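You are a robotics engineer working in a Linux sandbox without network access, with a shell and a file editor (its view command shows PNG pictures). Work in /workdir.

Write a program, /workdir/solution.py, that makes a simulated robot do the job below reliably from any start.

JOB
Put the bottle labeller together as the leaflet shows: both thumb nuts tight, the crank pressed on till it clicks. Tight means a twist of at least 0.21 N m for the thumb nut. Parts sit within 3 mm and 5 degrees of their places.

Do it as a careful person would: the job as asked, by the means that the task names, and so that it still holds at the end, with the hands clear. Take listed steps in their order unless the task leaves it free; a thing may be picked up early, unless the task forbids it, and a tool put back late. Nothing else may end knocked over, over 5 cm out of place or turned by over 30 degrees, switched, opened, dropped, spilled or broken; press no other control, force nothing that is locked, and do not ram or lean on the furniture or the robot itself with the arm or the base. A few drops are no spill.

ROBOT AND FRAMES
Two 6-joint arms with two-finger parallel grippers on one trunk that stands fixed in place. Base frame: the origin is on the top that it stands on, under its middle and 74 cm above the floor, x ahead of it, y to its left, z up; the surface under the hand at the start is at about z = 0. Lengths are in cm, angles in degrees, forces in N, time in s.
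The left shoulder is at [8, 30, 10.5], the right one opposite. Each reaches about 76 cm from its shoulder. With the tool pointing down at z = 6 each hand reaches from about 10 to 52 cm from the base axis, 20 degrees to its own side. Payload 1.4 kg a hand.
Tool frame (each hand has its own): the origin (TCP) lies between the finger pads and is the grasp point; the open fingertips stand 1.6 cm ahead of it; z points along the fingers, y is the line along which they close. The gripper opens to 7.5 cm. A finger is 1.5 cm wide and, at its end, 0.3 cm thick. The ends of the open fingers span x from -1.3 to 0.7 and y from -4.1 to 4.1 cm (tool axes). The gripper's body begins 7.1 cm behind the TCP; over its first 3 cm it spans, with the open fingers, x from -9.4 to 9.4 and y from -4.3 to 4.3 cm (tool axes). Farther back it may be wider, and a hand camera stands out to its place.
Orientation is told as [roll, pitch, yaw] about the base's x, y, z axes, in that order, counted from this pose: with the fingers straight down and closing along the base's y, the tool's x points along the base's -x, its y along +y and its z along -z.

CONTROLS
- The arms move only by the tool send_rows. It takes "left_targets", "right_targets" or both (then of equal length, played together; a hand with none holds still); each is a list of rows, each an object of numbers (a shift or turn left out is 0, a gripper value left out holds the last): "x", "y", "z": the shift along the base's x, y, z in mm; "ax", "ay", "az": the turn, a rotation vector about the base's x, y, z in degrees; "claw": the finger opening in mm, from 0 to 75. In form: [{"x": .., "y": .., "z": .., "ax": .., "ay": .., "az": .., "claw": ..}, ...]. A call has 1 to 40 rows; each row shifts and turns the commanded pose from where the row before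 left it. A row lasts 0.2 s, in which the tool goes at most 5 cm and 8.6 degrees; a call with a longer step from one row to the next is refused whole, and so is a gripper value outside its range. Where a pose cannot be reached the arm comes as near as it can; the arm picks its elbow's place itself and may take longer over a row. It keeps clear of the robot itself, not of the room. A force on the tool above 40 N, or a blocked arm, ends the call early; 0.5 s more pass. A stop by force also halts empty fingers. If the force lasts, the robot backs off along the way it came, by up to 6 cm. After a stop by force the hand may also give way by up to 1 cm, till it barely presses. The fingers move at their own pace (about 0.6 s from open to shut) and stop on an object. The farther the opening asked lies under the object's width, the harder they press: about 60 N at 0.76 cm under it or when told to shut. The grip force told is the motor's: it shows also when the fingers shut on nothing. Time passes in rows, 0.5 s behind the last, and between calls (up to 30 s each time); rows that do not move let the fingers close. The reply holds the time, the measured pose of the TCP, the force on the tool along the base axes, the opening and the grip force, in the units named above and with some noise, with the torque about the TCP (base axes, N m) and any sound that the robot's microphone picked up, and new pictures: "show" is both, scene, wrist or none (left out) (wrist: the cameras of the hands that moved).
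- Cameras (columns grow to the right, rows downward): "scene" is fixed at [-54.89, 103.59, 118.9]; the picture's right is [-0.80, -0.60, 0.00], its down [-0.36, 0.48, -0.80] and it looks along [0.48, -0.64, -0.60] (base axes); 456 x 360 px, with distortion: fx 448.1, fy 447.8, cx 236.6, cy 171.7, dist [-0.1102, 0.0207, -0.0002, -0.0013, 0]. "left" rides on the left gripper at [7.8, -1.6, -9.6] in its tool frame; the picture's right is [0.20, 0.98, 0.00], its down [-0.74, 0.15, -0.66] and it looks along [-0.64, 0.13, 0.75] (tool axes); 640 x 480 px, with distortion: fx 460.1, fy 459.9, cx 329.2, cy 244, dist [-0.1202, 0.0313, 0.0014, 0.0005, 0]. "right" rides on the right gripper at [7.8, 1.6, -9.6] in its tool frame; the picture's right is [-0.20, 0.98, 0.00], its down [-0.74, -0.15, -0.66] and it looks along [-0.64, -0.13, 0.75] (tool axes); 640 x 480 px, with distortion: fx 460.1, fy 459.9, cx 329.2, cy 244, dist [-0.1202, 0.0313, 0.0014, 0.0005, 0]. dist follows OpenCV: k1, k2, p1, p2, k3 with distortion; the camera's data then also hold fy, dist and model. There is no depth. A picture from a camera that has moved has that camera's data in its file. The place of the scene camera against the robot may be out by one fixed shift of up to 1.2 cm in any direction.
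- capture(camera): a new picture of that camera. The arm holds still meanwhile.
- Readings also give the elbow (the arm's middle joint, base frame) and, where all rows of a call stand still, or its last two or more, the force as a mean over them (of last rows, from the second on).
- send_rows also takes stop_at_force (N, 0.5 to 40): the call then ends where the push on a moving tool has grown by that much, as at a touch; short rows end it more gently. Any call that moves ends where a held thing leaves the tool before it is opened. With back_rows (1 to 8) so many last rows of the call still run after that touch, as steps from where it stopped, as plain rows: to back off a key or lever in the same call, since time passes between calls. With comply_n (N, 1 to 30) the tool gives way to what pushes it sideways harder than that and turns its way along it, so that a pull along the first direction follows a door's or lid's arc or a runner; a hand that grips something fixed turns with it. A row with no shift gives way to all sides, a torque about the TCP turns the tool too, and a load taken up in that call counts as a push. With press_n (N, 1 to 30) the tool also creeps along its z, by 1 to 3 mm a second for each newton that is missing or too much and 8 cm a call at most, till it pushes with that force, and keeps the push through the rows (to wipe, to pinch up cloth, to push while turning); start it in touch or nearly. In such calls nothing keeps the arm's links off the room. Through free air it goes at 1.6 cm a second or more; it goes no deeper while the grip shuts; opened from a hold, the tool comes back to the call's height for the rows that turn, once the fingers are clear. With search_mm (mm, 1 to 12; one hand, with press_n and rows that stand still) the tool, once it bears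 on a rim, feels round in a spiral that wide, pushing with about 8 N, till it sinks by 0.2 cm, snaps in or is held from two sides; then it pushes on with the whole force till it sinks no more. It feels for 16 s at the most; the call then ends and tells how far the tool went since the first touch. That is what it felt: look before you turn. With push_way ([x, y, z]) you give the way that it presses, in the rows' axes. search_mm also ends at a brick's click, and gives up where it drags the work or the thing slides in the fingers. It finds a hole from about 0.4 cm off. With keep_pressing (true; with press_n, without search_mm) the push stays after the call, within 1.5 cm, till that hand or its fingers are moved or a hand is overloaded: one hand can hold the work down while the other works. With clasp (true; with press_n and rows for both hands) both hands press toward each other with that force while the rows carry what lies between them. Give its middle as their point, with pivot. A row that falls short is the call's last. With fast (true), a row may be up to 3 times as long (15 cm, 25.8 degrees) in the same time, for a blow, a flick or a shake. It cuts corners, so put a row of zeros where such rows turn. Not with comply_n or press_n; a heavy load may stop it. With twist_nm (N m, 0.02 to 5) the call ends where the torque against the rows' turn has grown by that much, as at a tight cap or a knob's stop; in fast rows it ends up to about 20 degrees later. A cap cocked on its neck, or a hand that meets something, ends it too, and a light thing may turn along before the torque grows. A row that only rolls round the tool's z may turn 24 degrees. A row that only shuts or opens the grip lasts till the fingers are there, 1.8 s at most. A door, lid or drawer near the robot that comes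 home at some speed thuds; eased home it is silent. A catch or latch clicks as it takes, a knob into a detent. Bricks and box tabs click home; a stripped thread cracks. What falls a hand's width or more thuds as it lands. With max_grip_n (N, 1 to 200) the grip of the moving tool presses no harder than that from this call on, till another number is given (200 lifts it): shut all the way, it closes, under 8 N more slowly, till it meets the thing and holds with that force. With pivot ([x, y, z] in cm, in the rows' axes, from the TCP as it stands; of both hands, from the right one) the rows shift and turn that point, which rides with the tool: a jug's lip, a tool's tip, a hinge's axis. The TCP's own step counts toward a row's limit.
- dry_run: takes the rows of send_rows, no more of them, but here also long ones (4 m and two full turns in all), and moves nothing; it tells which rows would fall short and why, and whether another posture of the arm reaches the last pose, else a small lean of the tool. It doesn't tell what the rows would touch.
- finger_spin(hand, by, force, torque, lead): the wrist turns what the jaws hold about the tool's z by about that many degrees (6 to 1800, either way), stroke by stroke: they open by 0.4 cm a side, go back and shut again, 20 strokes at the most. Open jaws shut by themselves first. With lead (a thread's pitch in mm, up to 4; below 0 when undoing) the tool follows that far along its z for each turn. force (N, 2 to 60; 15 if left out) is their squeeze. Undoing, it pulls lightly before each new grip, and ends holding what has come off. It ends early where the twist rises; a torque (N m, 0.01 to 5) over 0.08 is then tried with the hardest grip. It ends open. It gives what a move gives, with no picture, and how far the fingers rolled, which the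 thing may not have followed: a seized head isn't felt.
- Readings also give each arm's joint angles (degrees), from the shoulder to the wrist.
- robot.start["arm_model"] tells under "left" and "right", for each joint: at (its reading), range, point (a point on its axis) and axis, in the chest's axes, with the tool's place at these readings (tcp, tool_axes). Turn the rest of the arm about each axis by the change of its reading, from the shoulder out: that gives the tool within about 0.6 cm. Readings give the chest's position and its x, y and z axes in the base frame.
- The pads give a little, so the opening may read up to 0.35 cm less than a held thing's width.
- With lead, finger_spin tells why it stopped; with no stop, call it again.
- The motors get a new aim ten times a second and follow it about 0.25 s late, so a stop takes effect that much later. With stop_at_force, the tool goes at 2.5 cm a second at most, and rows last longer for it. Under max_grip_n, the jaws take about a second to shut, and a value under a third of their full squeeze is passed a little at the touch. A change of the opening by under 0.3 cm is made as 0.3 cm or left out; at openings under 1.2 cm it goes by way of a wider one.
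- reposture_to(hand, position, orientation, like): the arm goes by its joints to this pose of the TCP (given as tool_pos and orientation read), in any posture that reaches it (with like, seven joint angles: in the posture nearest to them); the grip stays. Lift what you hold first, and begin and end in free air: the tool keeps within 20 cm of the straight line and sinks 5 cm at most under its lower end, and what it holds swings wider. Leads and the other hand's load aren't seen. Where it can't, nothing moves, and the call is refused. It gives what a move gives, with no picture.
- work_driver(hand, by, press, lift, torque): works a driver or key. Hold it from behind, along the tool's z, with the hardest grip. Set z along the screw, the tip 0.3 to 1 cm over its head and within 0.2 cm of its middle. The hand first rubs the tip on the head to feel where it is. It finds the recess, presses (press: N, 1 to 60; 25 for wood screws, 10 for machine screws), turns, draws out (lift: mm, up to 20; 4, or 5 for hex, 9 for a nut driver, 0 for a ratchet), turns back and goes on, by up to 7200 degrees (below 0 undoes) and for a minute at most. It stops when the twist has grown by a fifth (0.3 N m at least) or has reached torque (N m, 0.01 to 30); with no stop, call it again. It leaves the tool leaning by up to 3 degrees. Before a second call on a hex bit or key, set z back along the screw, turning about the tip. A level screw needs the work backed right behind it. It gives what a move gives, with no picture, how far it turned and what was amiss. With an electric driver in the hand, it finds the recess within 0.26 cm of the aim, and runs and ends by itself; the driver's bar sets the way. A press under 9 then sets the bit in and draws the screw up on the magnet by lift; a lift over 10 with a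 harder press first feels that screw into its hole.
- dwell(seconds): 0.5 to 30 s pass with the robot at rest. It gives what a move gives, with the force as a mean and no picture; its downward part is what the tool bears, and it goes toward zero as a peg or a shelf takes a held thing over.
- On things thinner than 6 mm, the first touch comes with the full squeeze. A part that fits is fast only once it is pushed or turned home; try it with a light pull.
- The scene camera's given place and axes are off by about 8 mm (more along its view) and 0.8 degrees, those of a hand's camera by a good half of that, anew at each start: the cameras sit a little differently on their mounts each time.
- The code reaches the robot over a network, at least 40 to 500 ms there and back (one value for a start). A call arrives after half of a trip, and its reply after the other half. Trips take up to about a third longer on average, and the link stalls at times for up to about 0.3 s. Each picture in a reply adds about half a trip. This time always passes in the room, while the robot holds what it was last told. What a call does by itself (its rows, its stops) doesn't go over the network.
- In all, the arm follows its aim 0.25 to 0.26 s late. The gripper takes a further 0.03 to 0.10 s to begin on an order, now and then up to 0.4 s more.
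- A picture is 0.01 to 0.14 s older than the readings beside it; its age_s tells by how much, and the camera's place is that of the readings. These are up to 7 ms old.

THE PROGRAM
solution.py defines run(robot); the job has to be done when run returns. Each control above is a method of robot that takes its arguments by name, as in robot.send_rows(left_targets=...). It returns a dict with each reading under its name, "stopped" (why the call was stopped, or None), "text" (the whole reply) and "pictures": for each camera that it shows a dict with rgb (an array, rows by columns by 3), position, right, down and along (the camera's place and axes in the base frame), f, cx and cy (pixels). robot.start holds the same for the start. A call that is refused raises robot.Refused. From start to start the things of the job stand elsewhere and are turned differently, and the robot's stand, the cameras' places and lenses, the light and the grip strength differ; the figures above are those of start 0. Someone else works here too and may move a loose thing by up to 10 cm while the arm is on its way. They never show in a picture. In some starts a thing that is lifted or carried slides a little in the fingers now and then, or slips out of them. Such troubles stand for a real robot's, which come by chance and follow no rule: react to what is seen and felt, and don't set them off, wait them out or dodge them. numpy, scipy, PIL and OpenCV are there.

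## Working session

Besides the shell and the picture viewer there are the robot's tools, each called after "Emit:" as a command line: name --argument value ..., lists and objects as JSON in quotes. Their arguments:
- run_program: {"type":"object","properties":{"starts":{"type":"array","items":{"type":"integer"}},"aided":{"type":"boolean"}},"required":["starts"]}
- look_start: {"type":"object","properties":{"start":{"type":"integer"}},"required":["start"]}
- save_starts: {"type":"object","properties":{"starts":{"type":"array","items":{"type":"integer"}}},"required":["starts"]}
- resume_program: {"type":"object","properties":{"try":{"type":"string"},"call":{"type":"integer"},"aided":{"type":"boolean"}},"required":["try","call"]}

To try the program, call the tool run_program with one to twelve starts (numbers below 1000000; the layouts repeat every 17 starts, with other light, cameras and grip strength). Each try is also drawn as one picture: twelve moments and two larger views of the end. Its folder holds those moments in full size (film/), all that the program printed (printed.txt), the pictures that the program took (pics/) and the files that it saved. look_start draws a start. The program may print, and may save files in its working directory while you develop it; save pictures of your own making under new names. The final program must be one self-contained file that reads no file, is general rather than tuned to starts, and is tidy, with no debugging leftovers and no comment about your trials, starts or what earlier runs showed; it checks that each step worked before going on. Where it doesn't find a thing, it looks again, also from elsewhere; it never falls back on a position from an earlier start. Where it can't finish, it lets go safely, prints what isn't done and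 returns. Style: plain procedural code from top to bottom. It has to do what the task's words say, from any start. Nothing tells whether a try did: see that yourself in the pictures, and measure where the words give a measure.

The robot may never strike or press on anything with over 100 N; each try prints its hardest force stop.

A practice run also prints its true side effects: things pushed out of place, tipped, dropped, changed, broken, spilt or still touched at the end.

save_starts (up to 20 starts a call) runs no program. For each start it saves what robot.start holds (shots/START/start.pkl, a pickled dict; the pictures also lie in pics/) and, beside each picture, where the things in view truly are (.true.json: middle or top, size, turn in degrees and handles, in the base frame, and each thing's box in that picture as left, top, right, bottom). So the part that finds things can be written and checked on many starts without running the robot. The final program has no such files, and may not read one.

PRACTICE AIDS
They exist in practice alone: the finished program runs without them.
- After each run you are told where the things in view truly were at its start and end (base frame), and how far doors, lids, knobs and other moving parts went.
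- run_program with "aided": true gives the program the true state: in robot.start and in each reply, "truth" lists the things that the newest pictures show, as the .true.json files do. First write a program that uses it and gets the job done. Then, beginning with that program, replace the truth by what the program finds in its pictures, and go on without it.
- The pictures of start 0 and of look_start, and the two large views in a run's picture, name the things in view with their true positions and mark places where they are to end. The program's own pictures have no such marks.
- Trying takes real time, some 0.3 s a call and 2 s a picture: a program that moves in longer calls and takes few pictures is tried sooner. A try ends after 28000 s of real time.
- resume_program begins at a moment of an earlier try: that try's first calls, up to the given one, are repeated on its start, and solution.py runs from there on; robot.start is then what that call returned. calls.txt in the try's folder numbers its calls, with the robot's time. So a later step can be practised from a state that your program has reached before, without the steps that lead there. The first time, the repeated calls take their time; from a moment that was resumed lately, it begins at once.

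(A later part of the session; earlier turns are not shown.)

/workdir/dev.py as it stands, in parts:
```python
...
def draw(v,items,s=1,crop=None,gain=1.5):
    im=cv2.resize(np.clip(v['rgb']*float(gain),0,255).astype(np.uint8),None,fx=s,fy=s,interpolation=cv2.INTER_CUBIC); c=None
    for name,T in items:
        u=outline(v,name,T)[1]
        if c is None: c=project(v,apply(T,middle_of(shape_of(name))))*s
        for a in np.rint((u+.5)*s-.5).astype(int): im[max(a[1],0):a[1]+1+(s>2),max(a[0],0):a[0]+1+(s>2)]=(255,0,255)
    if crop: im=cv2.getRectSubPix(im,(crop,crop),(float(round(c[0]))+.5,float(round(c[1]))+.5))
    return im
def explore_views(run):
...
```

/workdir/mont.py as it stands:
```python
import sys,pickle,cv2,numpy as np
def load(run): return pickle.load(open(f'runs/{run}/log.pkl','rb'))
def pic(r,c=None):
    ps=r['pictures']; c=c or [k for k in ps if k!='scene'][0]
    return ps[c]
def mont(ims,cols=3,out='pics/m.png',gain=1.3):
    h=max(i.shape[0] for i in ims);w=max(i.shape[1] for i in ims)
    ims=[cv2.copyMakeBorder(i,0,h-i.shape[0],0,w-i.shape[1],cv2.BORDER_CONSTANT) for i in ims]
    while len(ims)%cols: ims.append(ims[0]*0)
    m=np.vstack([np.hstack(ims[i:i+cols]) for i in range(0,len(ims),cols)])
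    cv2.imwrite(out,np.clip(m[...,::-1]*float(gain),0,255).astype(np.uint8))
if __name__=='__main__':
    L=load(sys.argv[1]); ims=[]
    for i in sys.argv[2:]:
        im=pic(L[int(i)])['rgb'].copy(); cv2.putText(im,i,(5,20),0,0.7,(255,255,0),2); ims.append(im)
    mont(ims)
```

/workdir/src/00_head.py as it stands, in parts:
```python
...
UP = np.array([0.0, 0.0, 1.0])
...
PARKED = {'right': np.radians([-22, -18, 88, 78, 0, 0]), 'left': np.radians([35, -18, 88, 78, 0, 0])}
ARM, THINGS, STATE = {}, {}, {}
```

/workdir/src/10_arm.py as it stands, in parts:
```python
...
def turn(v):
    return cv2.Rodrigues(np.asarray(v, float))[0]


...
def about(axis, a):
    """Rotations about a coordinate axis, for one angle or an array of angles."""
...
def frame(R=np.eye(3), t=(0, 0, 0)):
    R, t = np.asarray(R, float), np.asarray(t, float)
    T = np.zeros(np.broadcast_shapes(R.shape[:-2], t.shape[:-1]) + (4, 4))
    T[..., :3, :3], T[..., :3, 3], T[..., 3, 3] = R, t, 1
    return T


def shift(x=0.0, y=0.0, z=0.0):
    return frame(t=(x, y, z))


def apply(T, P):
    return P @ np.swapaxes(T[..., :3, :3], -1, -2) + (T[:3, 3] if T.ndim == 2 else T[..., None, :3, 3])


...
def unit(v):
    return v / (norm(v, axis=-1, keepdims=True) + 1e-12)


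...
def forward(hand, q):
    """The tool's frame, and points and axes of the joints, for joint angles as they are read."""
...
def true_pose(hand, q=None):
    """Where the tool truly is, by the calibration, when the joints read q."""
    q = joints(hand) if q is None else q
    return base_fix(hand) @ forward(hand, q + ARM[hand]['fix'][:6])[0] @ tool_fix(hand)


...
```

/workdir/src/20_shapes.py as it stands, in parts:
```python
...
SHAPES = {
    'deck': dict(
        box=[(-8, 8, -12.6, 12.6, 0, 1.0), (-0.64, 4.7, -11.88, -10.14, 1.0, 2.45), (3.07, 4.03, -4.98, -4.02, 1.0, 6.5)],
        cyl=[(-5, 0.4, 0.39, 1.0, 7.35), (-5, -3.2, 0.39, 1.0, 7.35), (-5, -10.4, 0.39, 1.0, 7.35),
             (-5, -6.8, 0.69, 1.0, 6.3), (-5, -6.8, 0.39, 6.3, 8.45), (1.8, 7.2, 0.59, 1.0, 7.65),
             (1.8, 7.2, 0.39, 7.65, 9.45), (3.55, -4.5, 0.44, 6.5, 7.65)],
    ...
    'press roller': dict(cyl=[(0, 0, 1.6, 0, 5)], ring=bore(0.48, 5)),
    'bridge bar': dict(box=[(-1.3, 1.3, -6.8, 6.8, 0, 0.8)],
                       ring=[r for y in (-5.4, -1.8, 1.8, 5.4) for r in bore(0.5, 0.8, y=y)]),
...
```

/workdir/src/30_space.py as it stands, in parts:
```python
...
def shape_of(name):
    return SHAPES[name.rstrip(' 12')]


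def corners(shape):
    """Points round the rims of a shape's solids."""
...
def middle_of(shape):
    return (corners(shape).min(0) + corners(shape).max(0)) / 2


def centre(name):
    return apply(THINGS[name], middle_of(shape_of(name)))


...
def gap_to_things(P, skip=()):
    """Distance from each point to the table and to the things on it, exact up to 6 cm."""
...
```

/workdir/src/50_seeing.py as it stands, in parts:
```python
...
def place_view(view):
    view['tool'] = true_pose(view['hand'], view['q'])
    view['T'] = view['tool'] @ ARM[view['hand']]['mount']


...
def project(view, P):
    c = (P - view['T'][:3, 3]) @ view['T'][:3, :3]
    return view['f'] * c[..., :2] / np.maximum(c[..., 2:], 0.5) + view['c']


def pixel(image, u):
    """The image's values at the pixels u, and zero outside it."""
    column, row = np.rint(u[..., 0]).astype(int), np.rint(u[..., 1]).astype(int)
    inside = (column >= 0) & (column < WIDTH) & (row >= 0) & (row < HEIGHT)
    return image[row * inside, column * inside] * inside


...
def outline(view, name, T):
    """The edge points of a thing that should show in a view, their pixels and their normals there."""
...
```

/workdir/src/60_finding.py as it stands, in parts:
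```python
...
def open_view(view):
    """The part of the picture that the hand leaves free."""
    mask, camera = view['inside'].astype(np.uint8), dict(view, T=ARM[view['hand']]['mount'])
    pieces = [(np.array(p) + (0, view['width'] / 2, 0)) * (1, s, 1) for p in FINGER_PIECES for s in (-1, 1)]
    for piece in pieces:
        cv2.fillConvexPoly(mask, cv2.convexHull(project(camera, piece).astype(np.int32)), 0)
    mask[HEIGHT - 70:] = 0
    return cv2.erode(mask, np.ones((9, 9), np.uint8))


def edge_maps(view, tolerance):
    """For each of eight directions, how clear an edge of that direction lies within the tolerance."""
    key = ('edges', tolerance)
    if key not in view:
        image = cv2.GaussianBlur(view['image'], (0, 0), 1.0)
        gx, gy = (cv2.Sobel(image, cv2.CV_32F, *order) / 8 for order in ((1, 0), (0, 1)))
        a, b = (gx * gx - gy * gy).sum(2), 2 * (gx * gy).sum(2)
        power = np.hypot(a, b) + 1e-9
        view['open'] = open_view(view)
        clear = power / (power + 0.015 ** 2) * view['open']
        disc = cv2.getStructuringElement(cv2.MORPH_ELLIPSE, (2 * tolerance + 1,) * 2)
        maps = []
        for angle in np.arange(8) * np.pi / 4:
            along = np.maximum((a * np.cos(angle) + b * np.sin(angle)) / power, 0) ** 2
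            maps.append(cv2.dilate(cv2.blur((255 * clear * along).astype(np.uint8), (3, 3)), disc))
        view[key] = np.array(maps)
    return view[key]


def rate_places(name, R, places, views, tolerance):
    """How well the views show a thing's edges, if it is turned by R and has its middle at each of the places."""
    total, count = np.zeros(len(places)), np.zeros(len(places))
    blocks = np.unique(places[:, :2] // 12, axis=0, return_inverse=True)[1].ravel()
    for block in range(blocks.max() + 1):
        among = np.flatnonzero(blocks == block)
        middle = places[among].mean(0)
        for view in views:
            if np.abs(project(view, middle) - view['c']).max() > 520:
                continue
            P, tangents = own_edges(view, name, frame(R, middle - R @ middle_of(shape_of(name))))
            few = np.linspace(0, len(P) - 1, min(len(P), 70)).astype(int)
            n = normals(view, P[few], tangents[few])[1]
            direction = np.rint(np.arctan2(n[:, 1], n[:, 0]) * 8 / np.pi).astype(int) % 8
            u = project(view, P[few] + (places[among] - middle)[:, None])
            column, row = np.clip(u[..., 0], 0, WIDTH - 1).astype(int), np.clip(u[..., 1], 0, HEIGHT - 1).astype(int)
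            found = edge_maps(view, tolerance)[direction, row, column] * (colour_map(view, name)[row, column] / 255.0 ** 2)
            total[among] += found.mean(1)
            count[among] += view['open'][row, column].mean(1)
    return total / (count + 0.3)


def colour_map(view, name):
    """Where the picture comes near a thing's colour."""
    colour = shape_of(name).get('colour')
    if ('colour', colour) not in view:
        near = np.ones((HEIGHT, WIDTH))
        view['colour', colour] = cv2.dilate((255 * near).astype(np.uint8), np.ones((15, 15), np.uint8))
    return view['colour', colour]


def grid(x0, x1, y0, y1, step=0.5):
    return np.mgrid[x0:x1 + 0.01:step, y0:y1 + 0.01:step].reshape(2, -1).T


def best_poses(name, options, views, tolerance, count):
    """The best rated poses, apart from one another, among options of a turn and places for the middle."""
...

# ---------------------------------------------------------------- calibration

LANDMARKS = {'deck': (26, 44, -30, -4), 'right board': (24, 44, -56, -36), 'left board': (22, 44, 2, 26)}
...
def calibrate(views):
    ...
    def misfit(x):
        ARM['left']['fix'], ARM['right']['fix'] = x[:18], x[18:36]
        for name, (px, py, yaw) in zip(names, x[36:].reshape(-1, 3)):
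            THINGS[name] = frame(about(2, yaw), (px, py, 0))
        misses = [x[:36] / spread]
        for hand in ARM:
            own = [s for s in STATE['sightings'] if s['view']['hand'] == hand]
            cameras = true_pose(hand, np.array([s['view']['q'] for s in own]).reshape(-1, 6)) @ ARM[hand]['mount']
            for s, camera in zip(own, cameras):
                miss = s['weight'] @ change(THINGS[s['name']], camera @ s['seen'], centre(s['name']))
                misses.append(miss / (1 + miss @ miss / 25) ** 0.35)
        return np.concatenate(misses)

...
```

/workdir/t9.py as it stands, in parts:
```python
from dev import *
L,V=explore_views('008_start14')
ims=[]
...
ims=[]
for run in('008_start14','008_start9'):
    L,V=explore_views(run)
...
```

View /workdir/pics/m.png

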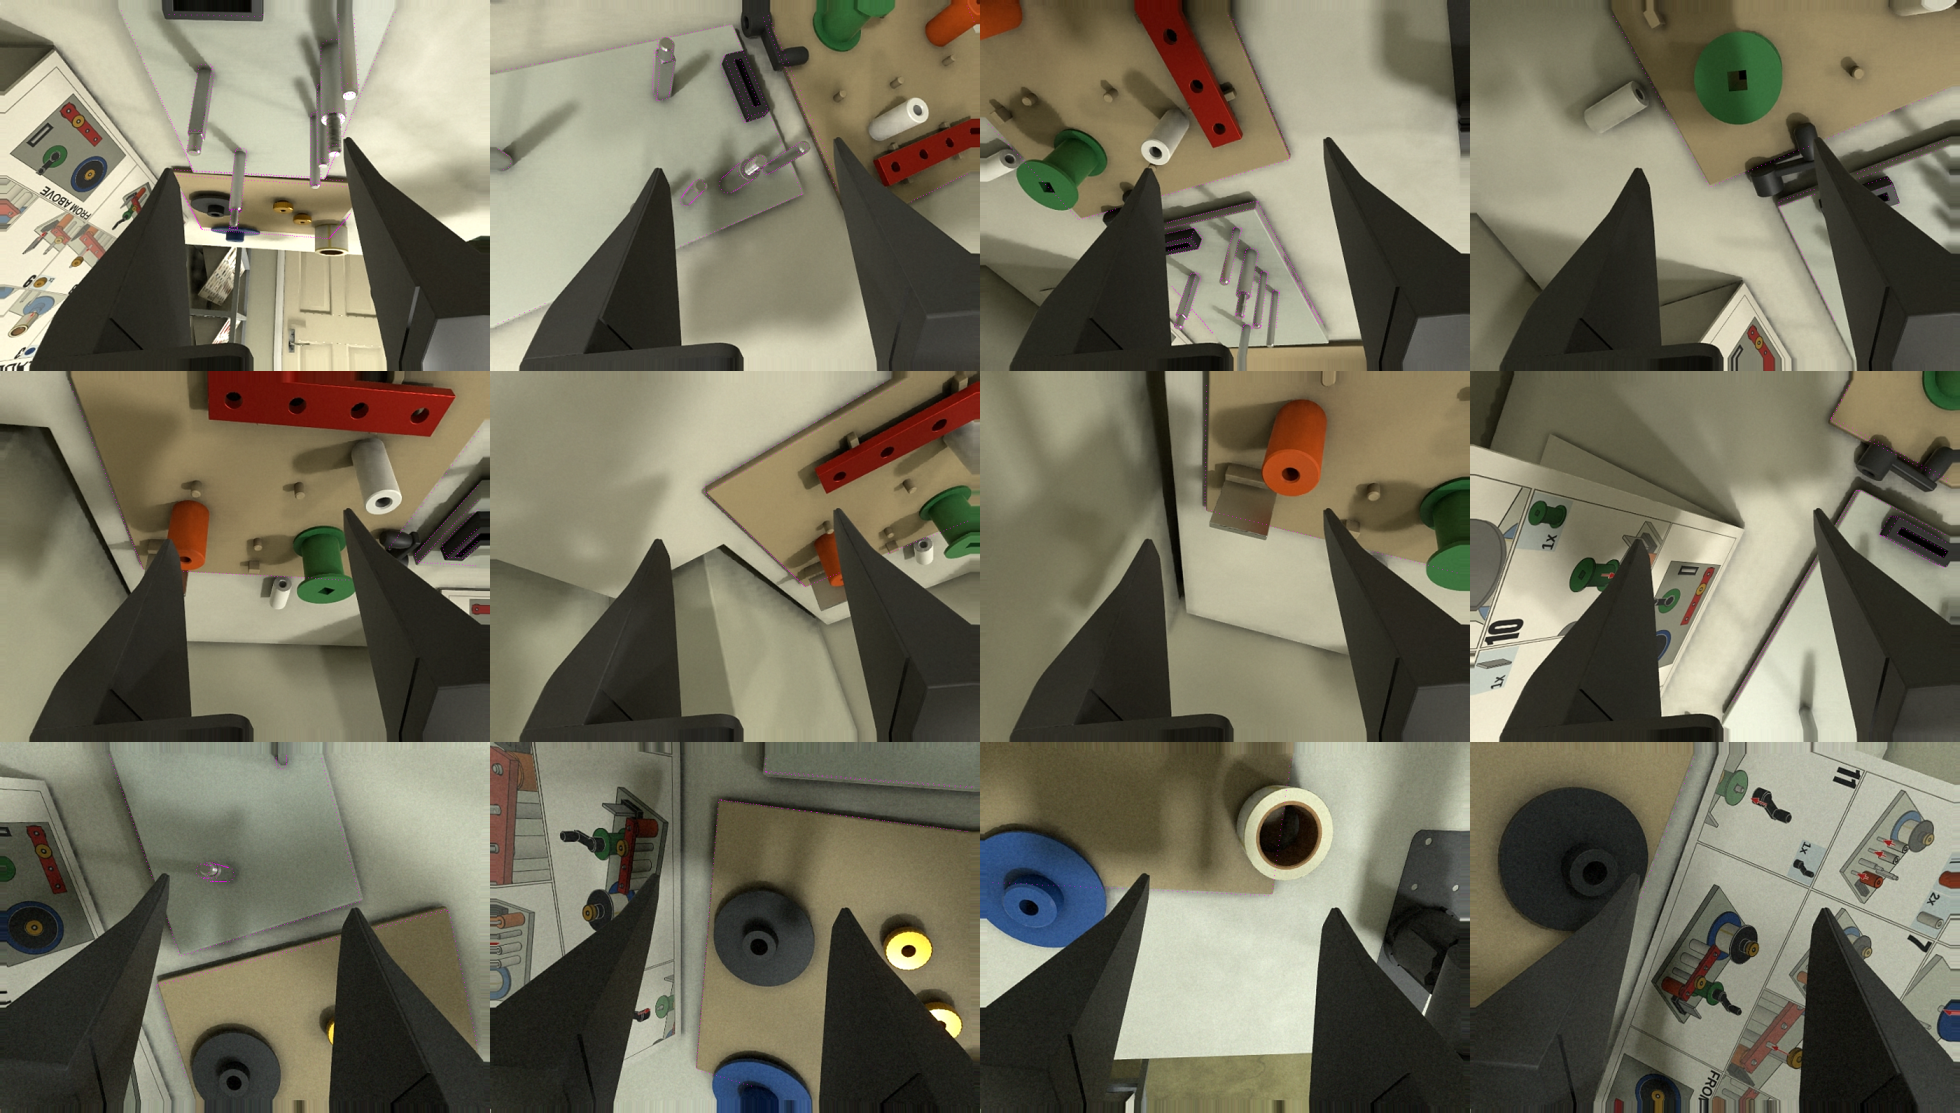

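```bash
cd /workdir; python3 - <<'E'
s=open('src/60_finding.py').read()
old=s[s.index("            cameras = true_pose(hand, np.array"):s.index("                miss = s['weight']")]
new='''            q = np.array([s['view']['q'] for s in own] + [PARKED[hand]])
            tools = true_pose(hand, q)
            misses.append((tools - forward(hand, q)[0])[:, :3, 3].mean(0) / 0.3)
            for s, camera in zip(own, tools @ ARM[hand]['mount']):
'''
s=s.replace(old,new)
open('src/60_finding.py','w').write(s)
E
python3 t10.py 008_start14 008_start16 008_start9 | grep -E "^(deck|right board|left board) \[|^\[\("
cat >> dev.py <<'E'
def calibrated(run):
    L,V=explore_views(run); A,T=pickle.load(open(f'/workdir/runs/{run}/cal.pkl','rb')); ARM.update(A); THINGS.update(T)
    for v in V: place_view(v)
    return L,V
E
cat > t11.py <<'E'
from dev import *
acc={}
for run in('008_start14','008_start16','008_start9'):
    L,V=calibrated(run)
    for h in ARM:
        px=[]
        for v in V:
            if v['hand']==h and v['tag']=='survey':
                p=v['image'][open_view(v)>0][::20]; px.append(p[p[:,0]>np.percentile(p[:,0],75)])
        white=np.median(np.vstack(px),0); print(run,h,white,np.array([np.median(p[:,0]) for p in px]))
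        for v in V:
            if v['hand']==h and v['of']:
                t=v['of']; n=t['name']
                if n=='crank' or t['tilt']>20: continue
                yaw=np.radians(t['yaw']+(90 if n=='bridge bar' else 0)); R=about(2,yaw); T=frame(R,t['centre']-R@middle_of(SHAPES[n]))
                T,s,c,_=fit(n,T,[v],(20,12,8,5,3),[.7,.7,.3,.05,.05,.05])
                u=outline(v,n,T)[1]
                if len(u)<20 or s<.3: continue
                m=np.zeros((HEIGHT,WIDTH),np.uint8); cv2.fillConvexPoly(m,cv2.convexHull(u.astype(np.int32)),1); m=cv2.erode(m,np.ones((9,9)))*open_view(v)
                p=v['image'][m>0]-(np.percentile(v['image'][open_view(v)>0][:,0],85),white[1],white[2]); acc.setdefault(n,[]).append(p[::5])
            if v['hand']==h and v['tag']=='survey':
                for n,z in(('deck',1),(h+' board',.8)):
                    u=project(v,apply(THINGS[n],np.c_[grid(-7,7,-12,12,.5),np.full(29*49,z)])); k=pixel(open_view(v),u)>0; u=u[k].astype(int)
                    acc.setdefault(n[-5:],[]).append(v['image'][u[:,1],u[:,0]]-(np.percentile(v['image'][open_view(v)>0][:,0],85),white[1],white[2]))
for n,p in acc.items():
    p=np.vstack(p); print(n.ljust(14),*[np.percentile(p[:,i],[10,25,50,75,90]) for i in range(3)])
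import matplotlib; matplotlib.use('Agg'); import matplotlib.pyplot as P
f,a=P.subplots(1,2,figsize=(16,8))
for n,p in acc.items():
    p=np.vstack(p); p=p[np.random.permutation(len(p))[:700]]; a[0].plot(p[:,1],p[:,2],'.',ms=2,label=n); a[1].plot(p[:,0],p[:,2],'.',ms=2)
a[0].legend(markerscale=6); a[0].grid(); a[1].grid(); P.tight_layout(); P.savefig('pics/m.png',dpi=90)
E
python3 t11.py
```

```text
deck [ 34.79 -15.18] -0.8
right board [ 34.49 -44.86] -0.3
left board [32.39 16.63] -15.8
[('parts board', [31.7, 16.5, 0.4], -105.0), ('parts board', [34.7, -44.2, 1.1], -89.0)]
deck [ 33.95 -15.37] 0.3
right board [ 33.82 -45.39] 0.1
left board [34.94 15.32] -2.4
[('parts board', [35.5, 15.4, 0.4], -93.0), ('parts board', [34.3, -45.1, 1.1], -90.0), ('labeller deck', [34.5, -15.0, 4.8], -90.0)]
deck [ 34.67 -15.22] 0.2
right board [ 34.84 -44.49] 0.3
left board [33.38 12.59] -1.5
[('parts board', [34.5, -44.0, 1.1], -90.0), ('parts board', [33.4, 12.6, 0.4], -92.0), ('labeller deck', [34.5, -15.0, 4.8], -90.0)]
right mount 0.92 [-0.09  0.32  0.13  0.    0.    0.  ]
left mount 0.64 [-0.1   0.17  0.04 -0.    0.   -0.  ]
008_start14 right [4.94 0.01 0.17] [5.06 5.   4.99 4.96 4.95 4.92 4.96 4.92 4.84 4.89 4.87 4.89 4.86 4.74 5.03 4.99]
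008_start14 left [ 4.98 -0.01  0.11] [4.88 4.96 4.95 4.95 4.94 4.88 5.01 4.93 5.11 5.05 4.99 5.06 5.   5.  ]
right mount 0.87 [-0.44  0.05  0.61 -0.   -0.    0.  ]
left mount 0.85 [-0.42  0.31  0.38 -0.    0.    0.  ]
008_start16 right [4.99 0.01 0.15] [5.15 5.01 5.01 5.1  5.06 5.02 4.91 4.95 4.87 5.01 4.91 4.89 4.94 5.   4.99 4.98]
008_start16 left [5.1  0.03 0.17] [5.05 5.01 4.95 5.08 5.1  4.97 5.27 4.98 5.23 5.17 5.13 5.23 5.11 5.04]
right mount 0.96 [ 0.57 -0.05 -0.14  0.01  0.    0.  ]
left mount 0.95 [-0.15 -0.31  0.53  0.    0.   -0.  ]
008_start9 right [4.95 0.02 0.2 ] [5.12 5.06 4.96 5.02 4.96 4.99 4.91 4.92 4.81 4.85 4.91 4.91 4.87 4.84 5.04 4.95]
008_start9 left [ 4.96 -0.02  0.13] [4.87 4.86 4.85 5.01 4.78 4.87 4.99 4.8  5.08 5.04 5.01 5.05 4.93 5.01]
deck           [-0.56 -0.38 -0.19 -0.09 -0.04] [-0.05 -0.05 -0.04 -0.03 -0.02] [-0.05 -0.04 -0.03 -0.01  0.02]
board          [-1.02 -0.73 -0.41 -0.28 -0.19] [-0.01  0.11  0.12  0.13  0.14] [-0.01  0.25  0.28  0.3   0.35]
guide roller   [-0.52 -0.32 -0.13  0.04  0.14] [-0.01  0.    0.01  0.03  0.04] [-0.03 -0.02  0.01  0.05  0.11]
press roller   [-0.97 -0.88 -0.76 -0.59 -0.48] [0.91 0.95 0.99 1.02 1.04] [1.07 1.16 1.25 1.33 1.4 ]
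bridge bar     [-1.4  -1.29 -1.2  -1.12 -0.83] [1.24 1.45 1.49 1.52 1.56] [0.73 0.83 0.88 0.92 0.96]
peel plate     [-0.88 -0.72 -0.55 -0.41 -0.34] [0.   0.06 0.11 0.14 0.2 ] [0.06 0.15 0.26 0.31 0.35]
winding spool  [-1.08 -0.87 -0.73 -0.64 -0.57] [-0.79 -0.73 -0.65 -0.55 -0.42] [0.1  0.12 0.15 0.18 0.24]
reel plate     [-1.27 -1.09 -0.79 -0.67 -0.55] [-0.6  -0.55 -0.45 -0.34 -0.24] [-1.04 -0.99 -0.84 -0.7  -0.58]
label reel     [-1.76 -1.15 -0.54 -0.16 -0.  ] [0.01 0.02 0.05 0.26 0.31] [0.01 0.09 0.17 0.37 0.48]
reel cover     [-1.23 -1.08 -0.98 -0.86 -0.69] [-0.06 -0.05 -0.03 -0.02  0.  ] [-0.14 -0.13 -0.11 -0.08 -0.05]
thumb nut      [-1.18 -0.92 -0.81 -0.68  0.04] [0.25 0.29 0.31 0.32 0.36] [0.85 1.15 1.31 1.39 1.43]Traceback (most recent call last):
  File "/workdir/t11.py", line 27, in <module>
    import matplotlib; matplotlib.use('Agg'); import matplotlib.pyplot as P
    ^^^^^^^^^^^^^^^^^
ModuleNotFoundError: No module named 'matplotlib'
```

```bash
cd /workdir; cat > t12.py <<'E'
from dev import *
S=32; out=[]
data=[]
for run in('008_start14','008_start16','008_start9'):
    L,V=calibrated(run); data+=[(dict(v),THINGS['right board'].copy(),open_view(v)) for v in V if v['hand']=='right']
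for z in(0.8,2.1):
    g=np.mgrid[-13.5:13.5:1/S,-13.5:13.5:1/S]; P=np.stack([g[0],g[1],g[0]*0+z],-1); ims=[]
    for v,T,m in data:
        u=project(v,apply(T,P)).astype(np.float32); ok=pixel(m,u)>0
        ok&=norm(apply(T,P)-v['T'][:3,3],axis=-1)<30
        if ok.mean()<.05: continue
        im=cv2.remap(v['rgb'][...,1],u[...,0],u[...,1],1).astype(np.float32); im/=np.median(im[ok]); im[~ok]=np.nan; ims.append(im.astype(np.float16))
    a=np.array(ims); m=np.vstack([np.nanmedian(a[:,i:i+96].astype(np.float32),0) for i in range(0,a.shape[1],96)])
    im=cv2.cvtColor(np.clip((np.nan_to_num(m)-.6)*330,0,255).astype(np.uint8),cv2.COLOR_GRAY2RGB)
    for k in range(-12,13,2):
        p=int((k+13.5)*S); cv2.putText(im,str(k),(p-6,12),0,.45,(255,0,0),1); cv2.putText(im,str(k),(0,p+4),0,.45,(255,0,0),1)
        for j in range(-12,13,2): im[p-1:p+1,int((j+13.5)*S)-1:int((j+13.5)*S)+1]=(255,0,0)
    out.append(im)
mont(out,2,gain=1)
E
python3 t12.py 2>&1 | tail -1
```

```text
left mount 0.95 [-0.15 -0.31  0.53  0.    0.   -0.  ]
```

View /workdir/pics/m.png

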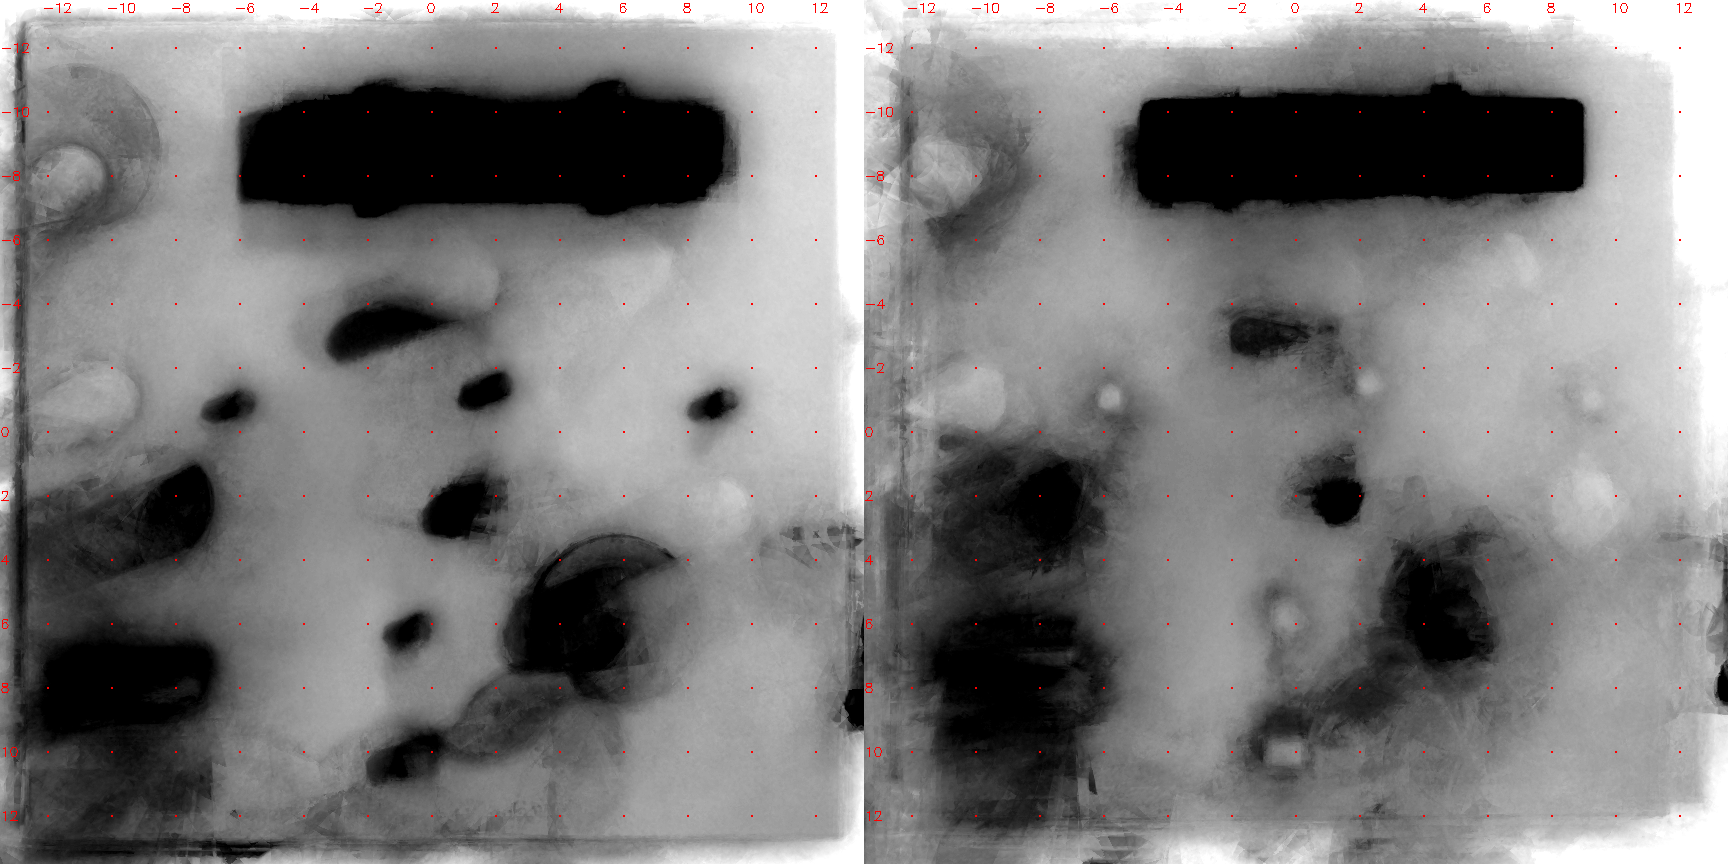

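```bash
cd /workdir; cat > src/20_shapes.py <<'E'


# ---------------------------------------------------------------- shapes
# A shape is made of upright cylinders (x, y, r, z0, z1) and boxes (x0, x1, y0, y1, z0, z1).
# Rings (x, y, r, z) and slots (x0, x1, y0, y1, z) are the rims of its holes.
# Its colour is two tints and their tolerance, and the range of its brightness, all against the table's white.
# Its ups are those of its own directions that may point upward where it lies.

def bore(r, height, y=0.0):
    return [(0, y, r, 0), (0, y, r, height)]


def leaning(*angles):
    return [(np.sin(a), 0, np.cos(a)) for a in np.radians(angles)]


BLACK, WHITE = (-0.03, -0.1, 0.16, -9, -0.55), (0.01, 0.02, 0.13, -0.8, 9)
BOARD = (-12.8, 12.8, -12.8, 12.8, 0, 0.8)
SHAPES = {
    'deck': dict(
        box=[(-8, 8, -12.6, 12.6, 0, 1.0), (-0.64, 4.7, -11.88, -10.14, 1.0, 2.45), (3.07, 4.03, -4.98, -4.02, 1.0, 6.5)],
        cyl=[(-5, 0.4, 0.39, 1.0, 7.35), (-5, -3.2, 0.39, 1.0, 7.35), (-5, -10.4, 0.39, 1.0, 7.35),
             (-5, -6.8, 0.69, 1.0, 6.3), (-5, -6.8, 0.39, 6.3, 8.45), (1.8, 7.2, 0.59, 1.0, 7.65),
             (1.8, 7.2, 0.39, 7.65, 9.45), (3.55, -4.5, 0.44, 6.5, 7.65)],
        slot=[(-0.04, 4.1, -11.32, -10.7, 2.45)], step=0.3),
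    'left board': dict(box=[BOARD], step=0.4),
    'right board': dict(box=[BOARD], step=0.4),
    'leaflet': dict(box=[(0, 32.4, -21, 21, -0.4, 0)], step=0.6),
    'reel plate': dict(cyl=[(0, 0, 5, 0, 0.4), (0, 0, 1.8, 0.4, 2.2)], ring=bore(0.65, 2.2),
                       colour=(-0.47, -0.88, 0.25, -9, 9), ups=leaning(0, 12, 155, 180)),
    'label reel': dict(cyl=[(0, 0, 2.9, 0, 4.5)], ring=bore(1.9, 4.5) + bore(2.1, 4.5),
                       colour=(0.06, 0.2, 0.14, -1, 9), ups=leaning(0, 14, 90)),
    'reel cover': dict(cyl=[(0, 0, 4, 0, 0.4), (0, 0, 1.2, 0.4, 2.2)], ring=bore(0.65, 2.2),
                       colour=BLACK, ups=leaning(0, 14, 150, 180)),
    'thumb nut': dict(cyl=[(0, 0, 1.0, 0, 0.5), (0, 0, 1.5, 0.5, 1.4)], ring=bore(0.42, 1.4),
                      colour=(0.31, 1.3, 0.25, -9, 9), ups=leaning(0, 22, 45, 90, 160, 180)),
    'guide roller': dict(cyl=[(0, 0, 1.1, 0, 5)], ring=bore(0.48, 5), colour=WHITE, ups=leaning(0, 20, 45, 65, 90)),
    'press roller': dict(cyl=[(0, 0, 1.6, 0, 5)], ring=bore(0.48, 5),
                         colour=(1.0, 1.25, 0.22, -9, 9), ups=leaning(0, 20, 45, 65, 90)),
    'bridge bar': dict(box=[(-1.3, 1.3, -6.8, 6.8, 0, 0.8)],
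                       ring=[r for y in (-5.4, -1.8, 1.8, 5.4) for r in bore(0.5, 0.8, y)],
                       colour=(1.5, 0.88, 0.25, -9, 9), ups=[(0, 0, 1), (1, 0, 0), (0, 0.15, 1), (0, 0.4, 1)]),
    'peel plate': dict(box=[(-2, 2, -0.25, 0.25, 0, 5.6)], ups=[(0, 0, 1), (0, 1, 0)]),
    'winding spool': dict(cyl=[(0, 0, 2.6, 0, 0.4), (0, 0, 1.6, 0.4, 5), (0, 0, 2.6, 5, 5.4)],
                          slot=[(-0.55, 0.55, -0.55, 0.55, z) for z in (0, 5.4)],
                          colour=(-0.68, 0.15, 0.2, -9, 9), ups=leaning(0, 14, 90)),
    'crank': dict(cyl=[(0, 0, 1.2, 0, 2), (4.1, 0, 0.75, 2, 4.5)], box=[(0, 4.8, -0.6, 0.6, 1.4, 2)],
                  ring=[(0, 0, 0.48, 0)], colour=BLACK,
                  ups=[(0.1, 1, 0), (0.1, -1, 0), (-0.35, 0, 1), (0.6, 0, -1)]),
}
E
python3 - <<'E'
s=open('src/60_finding.py').read()
old=s[s.index("def colour_map"):s.index("def grid(")]
new='''def balance_white(views):
    """Takes the brightest quarter of one camera's pictures for white."""
    samples = [view['image'][open_view(view) > 0][::20] for view in views]
    bright = np.vstack([s[s[:, 0] > np.percentile(s[:, 0], 75)] for s in samples])
    ARM[views[0]['hand']]['white'] = np.median(bright, 0)


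def colour_map(view, name, within=7):
    """Marks the pixels that lie near a patch of the thing's colour."""
    colour = shape_of(name).get('colour')
    if (colour, within) not in view:
        near = np.ones((HEIGHT, WIDTH), np.uint8)
        if colour:
            image = view['image'] - ARM[view['hand']]['white']
            tint, (tolerance, darkest, lightest) = np.array(colour[:2]), colour[2:]
            share = np.clip(image[..., 1:] @ tint / (tint @ tint), 0.55, 1.25)
            near = (norm(image[..., 1:] - share[..., None] * tint, axis=2) < tolerance) & \\
                   (image[..., 0] > darkest) & (image[..., 0] < lightest)
            near = cv2.erode(near.astype(np.uint8), np.ones((3, 3), np.uint8))
        view[colour, within] = cv2.dilate(near, np.ones((2 * within + 1,) * 2, np.uint8))
    return view[colour, within]


'''
s=s.replace(old,new).replace("* (colour_map(view, name)[row, column] / 255.0 ** 2)\n            total[among] += found.mean(1)","* colour_map(view, name)[row, column]\n            total[among] += found.mean(1) / 255")
old="# ---------------------------------------------------------------- calibration"
new='''def ground(xy):
    """The height of the table, a board or the deck's plate at these places."""
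    height = np.zeros(xy.shape[:-1])
    for name in LANDMARKS:
        if name in THINGS:
            plate, T = SHAPES[name]['box'][0], THINGS[name]
            on = (np.abs((xy - T[:2, 3]) @ T[:2, :2]) < (plate[1], plate[3])).all(-1)
            height[on] = plate[5]
    return height


def upright(up):
    """The least turn that makes this direction point upward."""
    up = unit(np.array(up, float))
    axis = np.cross(up, UP)
    return turn(np.arccos(np.clip(up[2], -1, 1)) * (unit(axis) if norm(axis) > 1e-6 else np.array([1.0, 0, 0])))


def resting_options(name, xy):
    """Each way in which a part may lie, with the places of its middle when it rests at each of xy."""
    shape = shape_of(name)
    rim, options = corners(shape) - middle_of(shape), []
    for up in shape['ups']:
        sweep = np.ptp(rim, axis=0).max() / 2 * (np.hypot(up[0], up[1]) if is_round(shape) else 1)
        for yaw in np.linspace(0, 2 * np.pi, max(1, int(9 * sweep)), endpoint=False):
            R = about(2, yaw) @ upright(up)
            points = rim @ R.T
            z = (ground(xy[:, None] + 0.9 * points[:, :2]) - points[:, 2]).max(1)
            options.append((R, np.c_[xy, z + shape.get('raised', 0) * (z > 1 and up[2] == 1 if False else 0)]))
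    return options


def is_round(shape):
    return 'box' not in shape


def agreement(name, T, views):
    """The share of a part's outline, over all views, that lies beside its colour."""
    hits = [pixel(colour_map(view, name, 5), outline(view, name, T)[1]) for view in views]
    return np.concatenate(hits).mean() if sum(map(len, hits)) else 0.0


def views_of(point, views, count=5):
    """Those of the views that show a point best."""
    def merit(view):
        shown = pixel(open_view(view), project(view, point + np.vstack([np.eye(3), -np.eye(3)]))).mean()
        return shown * ((point - view['T'][:3, 3]) @ view['T'][:3, 2] > 5) / norm(point - view['T'][:3, 3])
    return [view for view in sorted(views, key=merit, reverse=True)[:count] if merit(view) > 0.008]


def refine(name, T, views, reaches=(12, 8, 5, 3, 2, 2)):
    """Fits a part to the views that show it. Returns its pose and how well it fits."""
    views = views_of(apply(T, middle_of(shape_of(name))), views)
    T, share, count, _ = fit(name, T, views, reaches, [1, 1, 0.5, 0.3, 0.3, 0.3])
    return T, share * agreement(name, T, views) * count / (count + 15) if count else 0.0


def search(name, views, xy, count=8):
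    """Poses of a part over the places xy, with how well each fits the views, the best first."""
    others = [other for other in THINGS if other != name]
    places = np.c_[xy, ground(xy) + 1.2]
    coloured, shown = np.zeros(len(xy)), np.zeros(len(xy))
    for view in views:
        u = project(view, places)
        free = pixel(open_view(view), u) * ((places - view['T'][:3, 3]) @ view['T'][:3, 2] > 5)
        coloured += free * pixel(colour_map(view, name, 30), u)
        shown += free
    xy = xy[(coloured > 0.55 * shown) & (gap_to_things(places, skip=[name] + list(LANDMARKS)) > 0.3)]
    starts = best_poses(name, resting_options(name, xy), views, 5, count)
    found = [refine(name, T, views) for T in starts]
    free = [(T, score) for T, score in found
            if gap_to_things(apply(T, middle_of(shape_of(name)))[None], skip=[name])[0] > 0.1]
    return sorted(free, key=lambda entry: -entry[1])


'''.replace(" + shape.get('raised', 0) * (z > 1 and up[2] == 1 if False else 0)","").replace("    others = [other for other in THINGS if other != name]\n","")+old
s=s.replace(old,new)
s=s.replace('''    mask, camera = view['inside'].astype(np.uint8), dict(view, T=ARM[view['hand']]['mount'])
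    pieces = [(np.array(p) + (0, view['width'] / 2, 0)) * (1, s, 1) for p in FINGER_PIECES for s in (-1, 1)]
    for piece in pieces:
        cv2.fillConvexPoly(mask, cv2.convexHull(project(camera, piece).astype(np.int32)), 0)
    mask[HEIGHT - 70:] = 0
    return cv2.erode(mask, np.ones((9, 9), np.uint8))''','''    if 'open' not in view:
        mask, camera = view['inside'].astype(np.uint8), dict(view, T=ARM[view['hand']]['mount'])
        for piece in [(np.array(p) + (0, view['width'] / 2, 0)) * (1, s, 1) for p in FINGER_PIECES for s in (-1, 1)]:
            cv2.fillConvexPoly(mask, cv2.convexHull(project(camera, piece).astype(np.int32)), 0)
        mask[HEIGHT - 70:] = 0
        view['open'] = cv2.erode(mask, np.ones((9, 9), np.uint8))
    return view['open']''').replace("        view['open'] = open_view(view)\n        clear = power / (power + 0.015 ** 2) * view['open']","        clear = power / (power + 0.015 ** 2) * open_view(view)").replace("count[among] += view['open'][row, column]","count[among] += open_view(view)[row, column]")
open('src/60_finding.py','w').write(s)
E
cat > t13.py <<'E'
from dev import *
import time,sys
ORDER=['reel plate','reel cover','label reel','thumb nut 1','thumb nut 2','bridge bar','winding spool','press roller','crank','peel plate','guide roller 1','guide roller 2']
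for run in sys.argv[1:]:
    L,V=calibrated(run); truth={tuple(t['centre']):t for v in V for t in v['truth']}; ims=[]
    THINGS['leaflet']=None; lf=[t for t in truth.values() if t['name']=='leaflet'][0]
    THINGS['leaflet']=frame(about(2,np.radians(lf['yaw']+90)),(lf['centre'][0],lf['centre'][1],0))@shift(-9.65)@frame(about(1,-np.radians(54.5)))
    for h in ARM: balance_white([v for v in V if v['hand']==h and v['tag']=='survey'])
    for i,n in enumerate(ORDER):
        h='left' if i<5 else 'right'; S=[v for v in V if v['hand']==h and v['tag']=='survey']; t0=time.time()
        r=search(n,S,grid(14,54,-5,32) if i<5 else grid(14,54,-64,-25))
        if not r: print(n,'none'); continue
        T,s=r[0]; THINGS[n]=T; c=centre(n); t=min((t for t in truth.values() if t['name']==n.rstrip(' 12')),key=lambda t:norm(c-t['centre']))
        C=[v for v in V if v['of'] and v['of']['name']==t['name'] and norm(np.subtract(v['of']['centre'],t['centre']))<1]
        T2,s2=refine(n,T,C+S); THINGS[n]=T2
        print(n.ljust(15),f'{time.time()-t0:.1f}s',np.array([x[1] for x in r]),'other',max([x[1] for x in r if norm(apply(x[0],middle_of(shape_of(n)))-c)>2]+[0]).__round__(2),'err',c-t['centre'],'tilt',np.degrees(np.arccos(T[2,2])).round(),t['tilt'],'close',round(s2,2),centre(n)-c,np.degrees(np.arccos(T2[2,2])).round())
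        ims+=[draw(v,[(n,T2)],2,320) for v in (C+views_of(c,S))[:2]]
    pickle.dump(THINGS,open(f'runs/{run}/things.pkl','wb'))
mont(ims,6,gain=1)
E
python3 t13.py 008_start14 008_start16 008_start9
```

```text
right mount 0.92 [-0.09  0.32  0.13  0.    0.    0.  ]
left mount 0.64 [-0.1   0.17  0.04 -0.    0.   -0.  ]
reel plate      4.4s [0.67 0.51 0.28 0.16 0.16 0.16 0.15 0.14] other 0.16 err [ 0.8   0.02 -0.15] tilt 2.0 0 close 0.66 [-0.03  0.04  0.06] 0.0
reel cover      7.3s [0.5  0.36 0.32 0.3  0.2  0.2  0.19 0.16] other 0.3 err [0.53 0.06 0.25] tilt 4.0 0 close 0.62 [-0.05  0.03  0.16] 1.0
label reel      13.7s [0.73 0.72 0.71 0.34 0.31] other 0.34 err [ 0.65  0.12 -0.01] tilt 0.0 0 close 0.75 [-0.01  0.14  0.08] 1.0
thumb nut 1     3.4s [0.67 0.56 0.56 0.48 0.44 0.36 0.09 0.09] other 0.56 err [ 0.76 -0.04 -0.2 ] tilt 6.0 0 close 0.61 [-0.08  0.06 -0.12] 5.0
thumb nut 2     2.5s [0.56 0.56 0.36 0.15 0.14 0.14 0.13 0.08] other 0.15 err [ 0.58  0.24 -0.03] tilt 8.0 0 close 0.58 [-0.    0.06 -0.02] 8.0
bridge bar      14.4s [0.58 0.58 0.47 0.43 0.42 0.34 0.29 0.19] other 0.47 err [-0.03 -0.32 -0.47] tilt 20.0 0 close 0.65 [-0.1   0.03  0.31] 1.0
winding spool   3.0s [0.54 0.26 0.23 0.15 0.14 0.13 0.13 0.12] other 0.13 err [-0.11 -0.63 -0.11] tilt 0.0 0 close 0.6 [0.07 0.   0.04] 1.0
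press roller    3.0s [0.63 0.34 0.33 0.29 0.28 0.25 0.23 0.19] other 0.23 err [-0.14 -0.71 -0.08] tilt 2.0 0 close 0.67 [0.02 0.09 0.05] 2.0
crank           24.2s [0.4  0.33 0.29 0.28 0.26 0.21] other 0.33 err [-0.12 -0.36  0.12] tilt 87.0 90 close 0.46 [-0.01  0.08 -0.26] 87.0
peel plate      16.6s [0.53 0.53 0.5  0.37 0.34 0.31] other 0.37 err [-0.35 -0.67  0.02] tilt 1.0 0 close 0.59 [ 0.02 -0.03  0.01] 1.0
guide roller 1  19.4s [0.67 0.62 0.35 0.33 0.21] other 0.62 err [-0.35 -0.55  0.06] tilt 2.0 0 close 0.66 [-0.07  0.12  0.15] 2.0
guide roller 2  18.1s [0.62 0.38 0.38 0.35 0.35] other 0.38 err [-0.41 -0.39  0.15] tilt 2.0 0 close 0.63 [ 0.01 -0.04  0.  ] 1.0
right mount 0.87 [-0.44  0.05  0.61 -0.   -0.    0.  ]
left mount 0.85 [-0.42  0.31  0.38 -0.    0.    0.  ]
reel plate      4.4s [0.67 0.31 0.3  0.17 0.17 0.16 0.16 0.16] other 0.17 err [-0.58  0.04 -0.09] tilt 1.0 0 close 0.64 [ 0.02 -0.05  0.04] 0.0
reel cover      7.5s [0.56 0.49 0.39 0.21 0.2  0.19 0.19 0.13] other 0.21 err [-0.64 -0.12  0.35] tilt 1.0 0 close 0.56 [-0.03  0.09 -0.02] 0.0
label reel      13.0s [0.78 0.49 0.41 0.4  0.31 0.27] other 0.41 err [-0.85 -0.2   0.04] tilt 0.0 0 close 0.71 [0.1  0.06 0.04] 0.0
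thumb nut 1     2.5s [0.54 0.5  0.34 0.32 0.32 0.3  0.16 0.12] other 0.5 err [-0.58 -0.36 -0.22] tilt 47.0 42 close 0.57 [-0.14  0.07 -0.15] 47.0
thumb nut 2     1.9s [0.5  0.32 0.3  0.16 0.16 0.15 0.12 0.1 ] other 0.16 err [-0.49 -0.34 -0.32] tilt 51.0 49 close 0.47 [-0.17  0.12  0.03] 54.0
bridge bar      12.3s [0.63 0.59 0.59 0.46 0.46 0.43 0.42 0.35] other 0.46 err [-0.28 -0.41 -0.48] tilt 1.0 0 close 0.74 [0.03 0.07 0.18] 0.0
winding spool   2.0s [0.55 0.32 0.31 0.2  0.2  0.2  0.19 0.14] other 0.2 err [-0.18 -0.42 -0.16] tilt 0.0 0 close 0.59 [0.04 0.03 0.06] 1.0
press roller    2.9s [0.79 0.36 0.34 0.22 0.22 0.22 0.2  0.17] other 0.22 err [-0.21 -0.32 -0.2 ] tilt 1.0 0 close 0.8 [-0.01  0.    0.03] 1.0
crank           28.6s [0.42 0.33 0.32 0.32 0.27 0.26] other 0.33 err [-0.22 -0.25  0.11] tilt 89.0 90 close 0.47 [-0.07  0.04 -0.24] 89.0
peel plate      17.1s [0.64 0.62 0.46 0.45 0.43 0.42 0.42 0.34] other 0.45 err [-0.17 -0.34 -0.1 ] tilt 1.0 0 close 0.64 [0.04 0.05 0.05] 2.0
guide roller 1  20.0s [0.72 0.66 0.41 0.37 0.21] other 0.66 err [-0.36 -0.34 -0.29] tilt 1.0 0 close 0.72 [-0.09 -0.01  0.03] 1.0
guide roller 2  19.6s [0.66 0.37 0.37 0.36 0.15] other 0.37 err [-0.37 -0.36 -0.21] tilt 1.0 0 close 0.71 [-0.1   0.09  0.07] 1.0
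right mount 0.96 [ 0.57 -0.05 -0.14  0.01  0.    0.  ]
left mount 0.95 [-0.15 -0.31  0.53  0.    0.   -0.  ]
reel plate      3.8s [0.69 0.68 0.68 0.25 0.22 0.22 0.2  0.18] other 0.25 err [-0.03  0.06  0.01] tilt 7.0 8 close 0.67 [ 0.03  0.05 -0.02] 7.0
reel cover      7.0s [0.53 0.39 0.39 0.26 0.25 0.25 0.24 0.23] other 0.26 err [ 0.04 -0.11  0.36] tilt 1.0 0 close 0.64 [ 0.02  0.13 -0.01] 1.0
label reel      12.3s [0.7  0.45 0.44 0.38 0.37 0.36 0.31] other 0.38 err [-0.11 -0.17 -0.03] tilt 0.0 0 close 0.73 [-0.01  0.06  0.01] 1.0
thumb nut 1     2.5s [0.64 0.62 0.62 0.62 0.6  0.49 0.18 0.17] other 0.62 err [-0.09 -0.09 -0.09] tilt 7.0 0 close 0.57 [-0.08  0.07 -0.11] 7.0
thumb nut 2     1.9s [0.62 0.6  0.49 0.18 0.17 0.15 0.15 0.11] other 0.18 err [ 0.02 -0.06 -0.16] tilt 1.0 0 close 0.59 [-0.07  0.02 -0.02] 1.0
bridge bar      11.8s [0.7  0.69 0.62 0.49 0.44 0.43 0.39 0.28] other 0.49 err [ 0.39 -0.45 -0.47] tilt 0.0 0 close 0.76 [-0.07  0.06  0.16] 2.0
winding spool   3.8s [0.56 0.25 0.23 0.14 0.13 0.11 0.11 0.1 ] other 0.14 err [ 0.24 -0.37 -0.17] tilt 0.0 0 close 0.66 [0.05 0.05 0.05] 0.0
press roller    2.9s [0.85 0.38 0.25 0.23 0.23 0.17 0.16 0.15] other 0.17 err [ 0.44 -0.42 -0.19] tilt 1.0 0 close 0.77 [-0.05  0.02  0.08] 1.0
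crank           24.4s [0.53 0.42 0.42 0.39 0.34 0.31 0.31 0.31] other 0.42 err [ 0.26 -0.15 -0.25] tilt 87.0 90 close 0.56 [ 0.09  0.03 -0.02] 89.0
peel plate      16.5s [0.62 0.61 0.47 0.46 0.45 0.44 0.43 0.37] other 0.47 err [ 0.45 -0.44  0.  ] tilt 1.0 0 close 0.68 [0.   0.02 0.02] 2.0
guide roller 1  20.4s [0.76 0.68 0.68 0.42 0.31 0.19] other 0.68 err [ 0.35 -0.33 -0.35] tilt 1.0 0 close 0.76 [-0.1  -0.02  0.11] 1.0
guide roller 2  19.2s [0.68 0.68 0.44 0.44 0.42 0.27] other 0.44 err [ 0.35 -0.49 -0.19] tilt 91.0 90 close 0.7 [-0.01  0.16  0.25] 90.0
```

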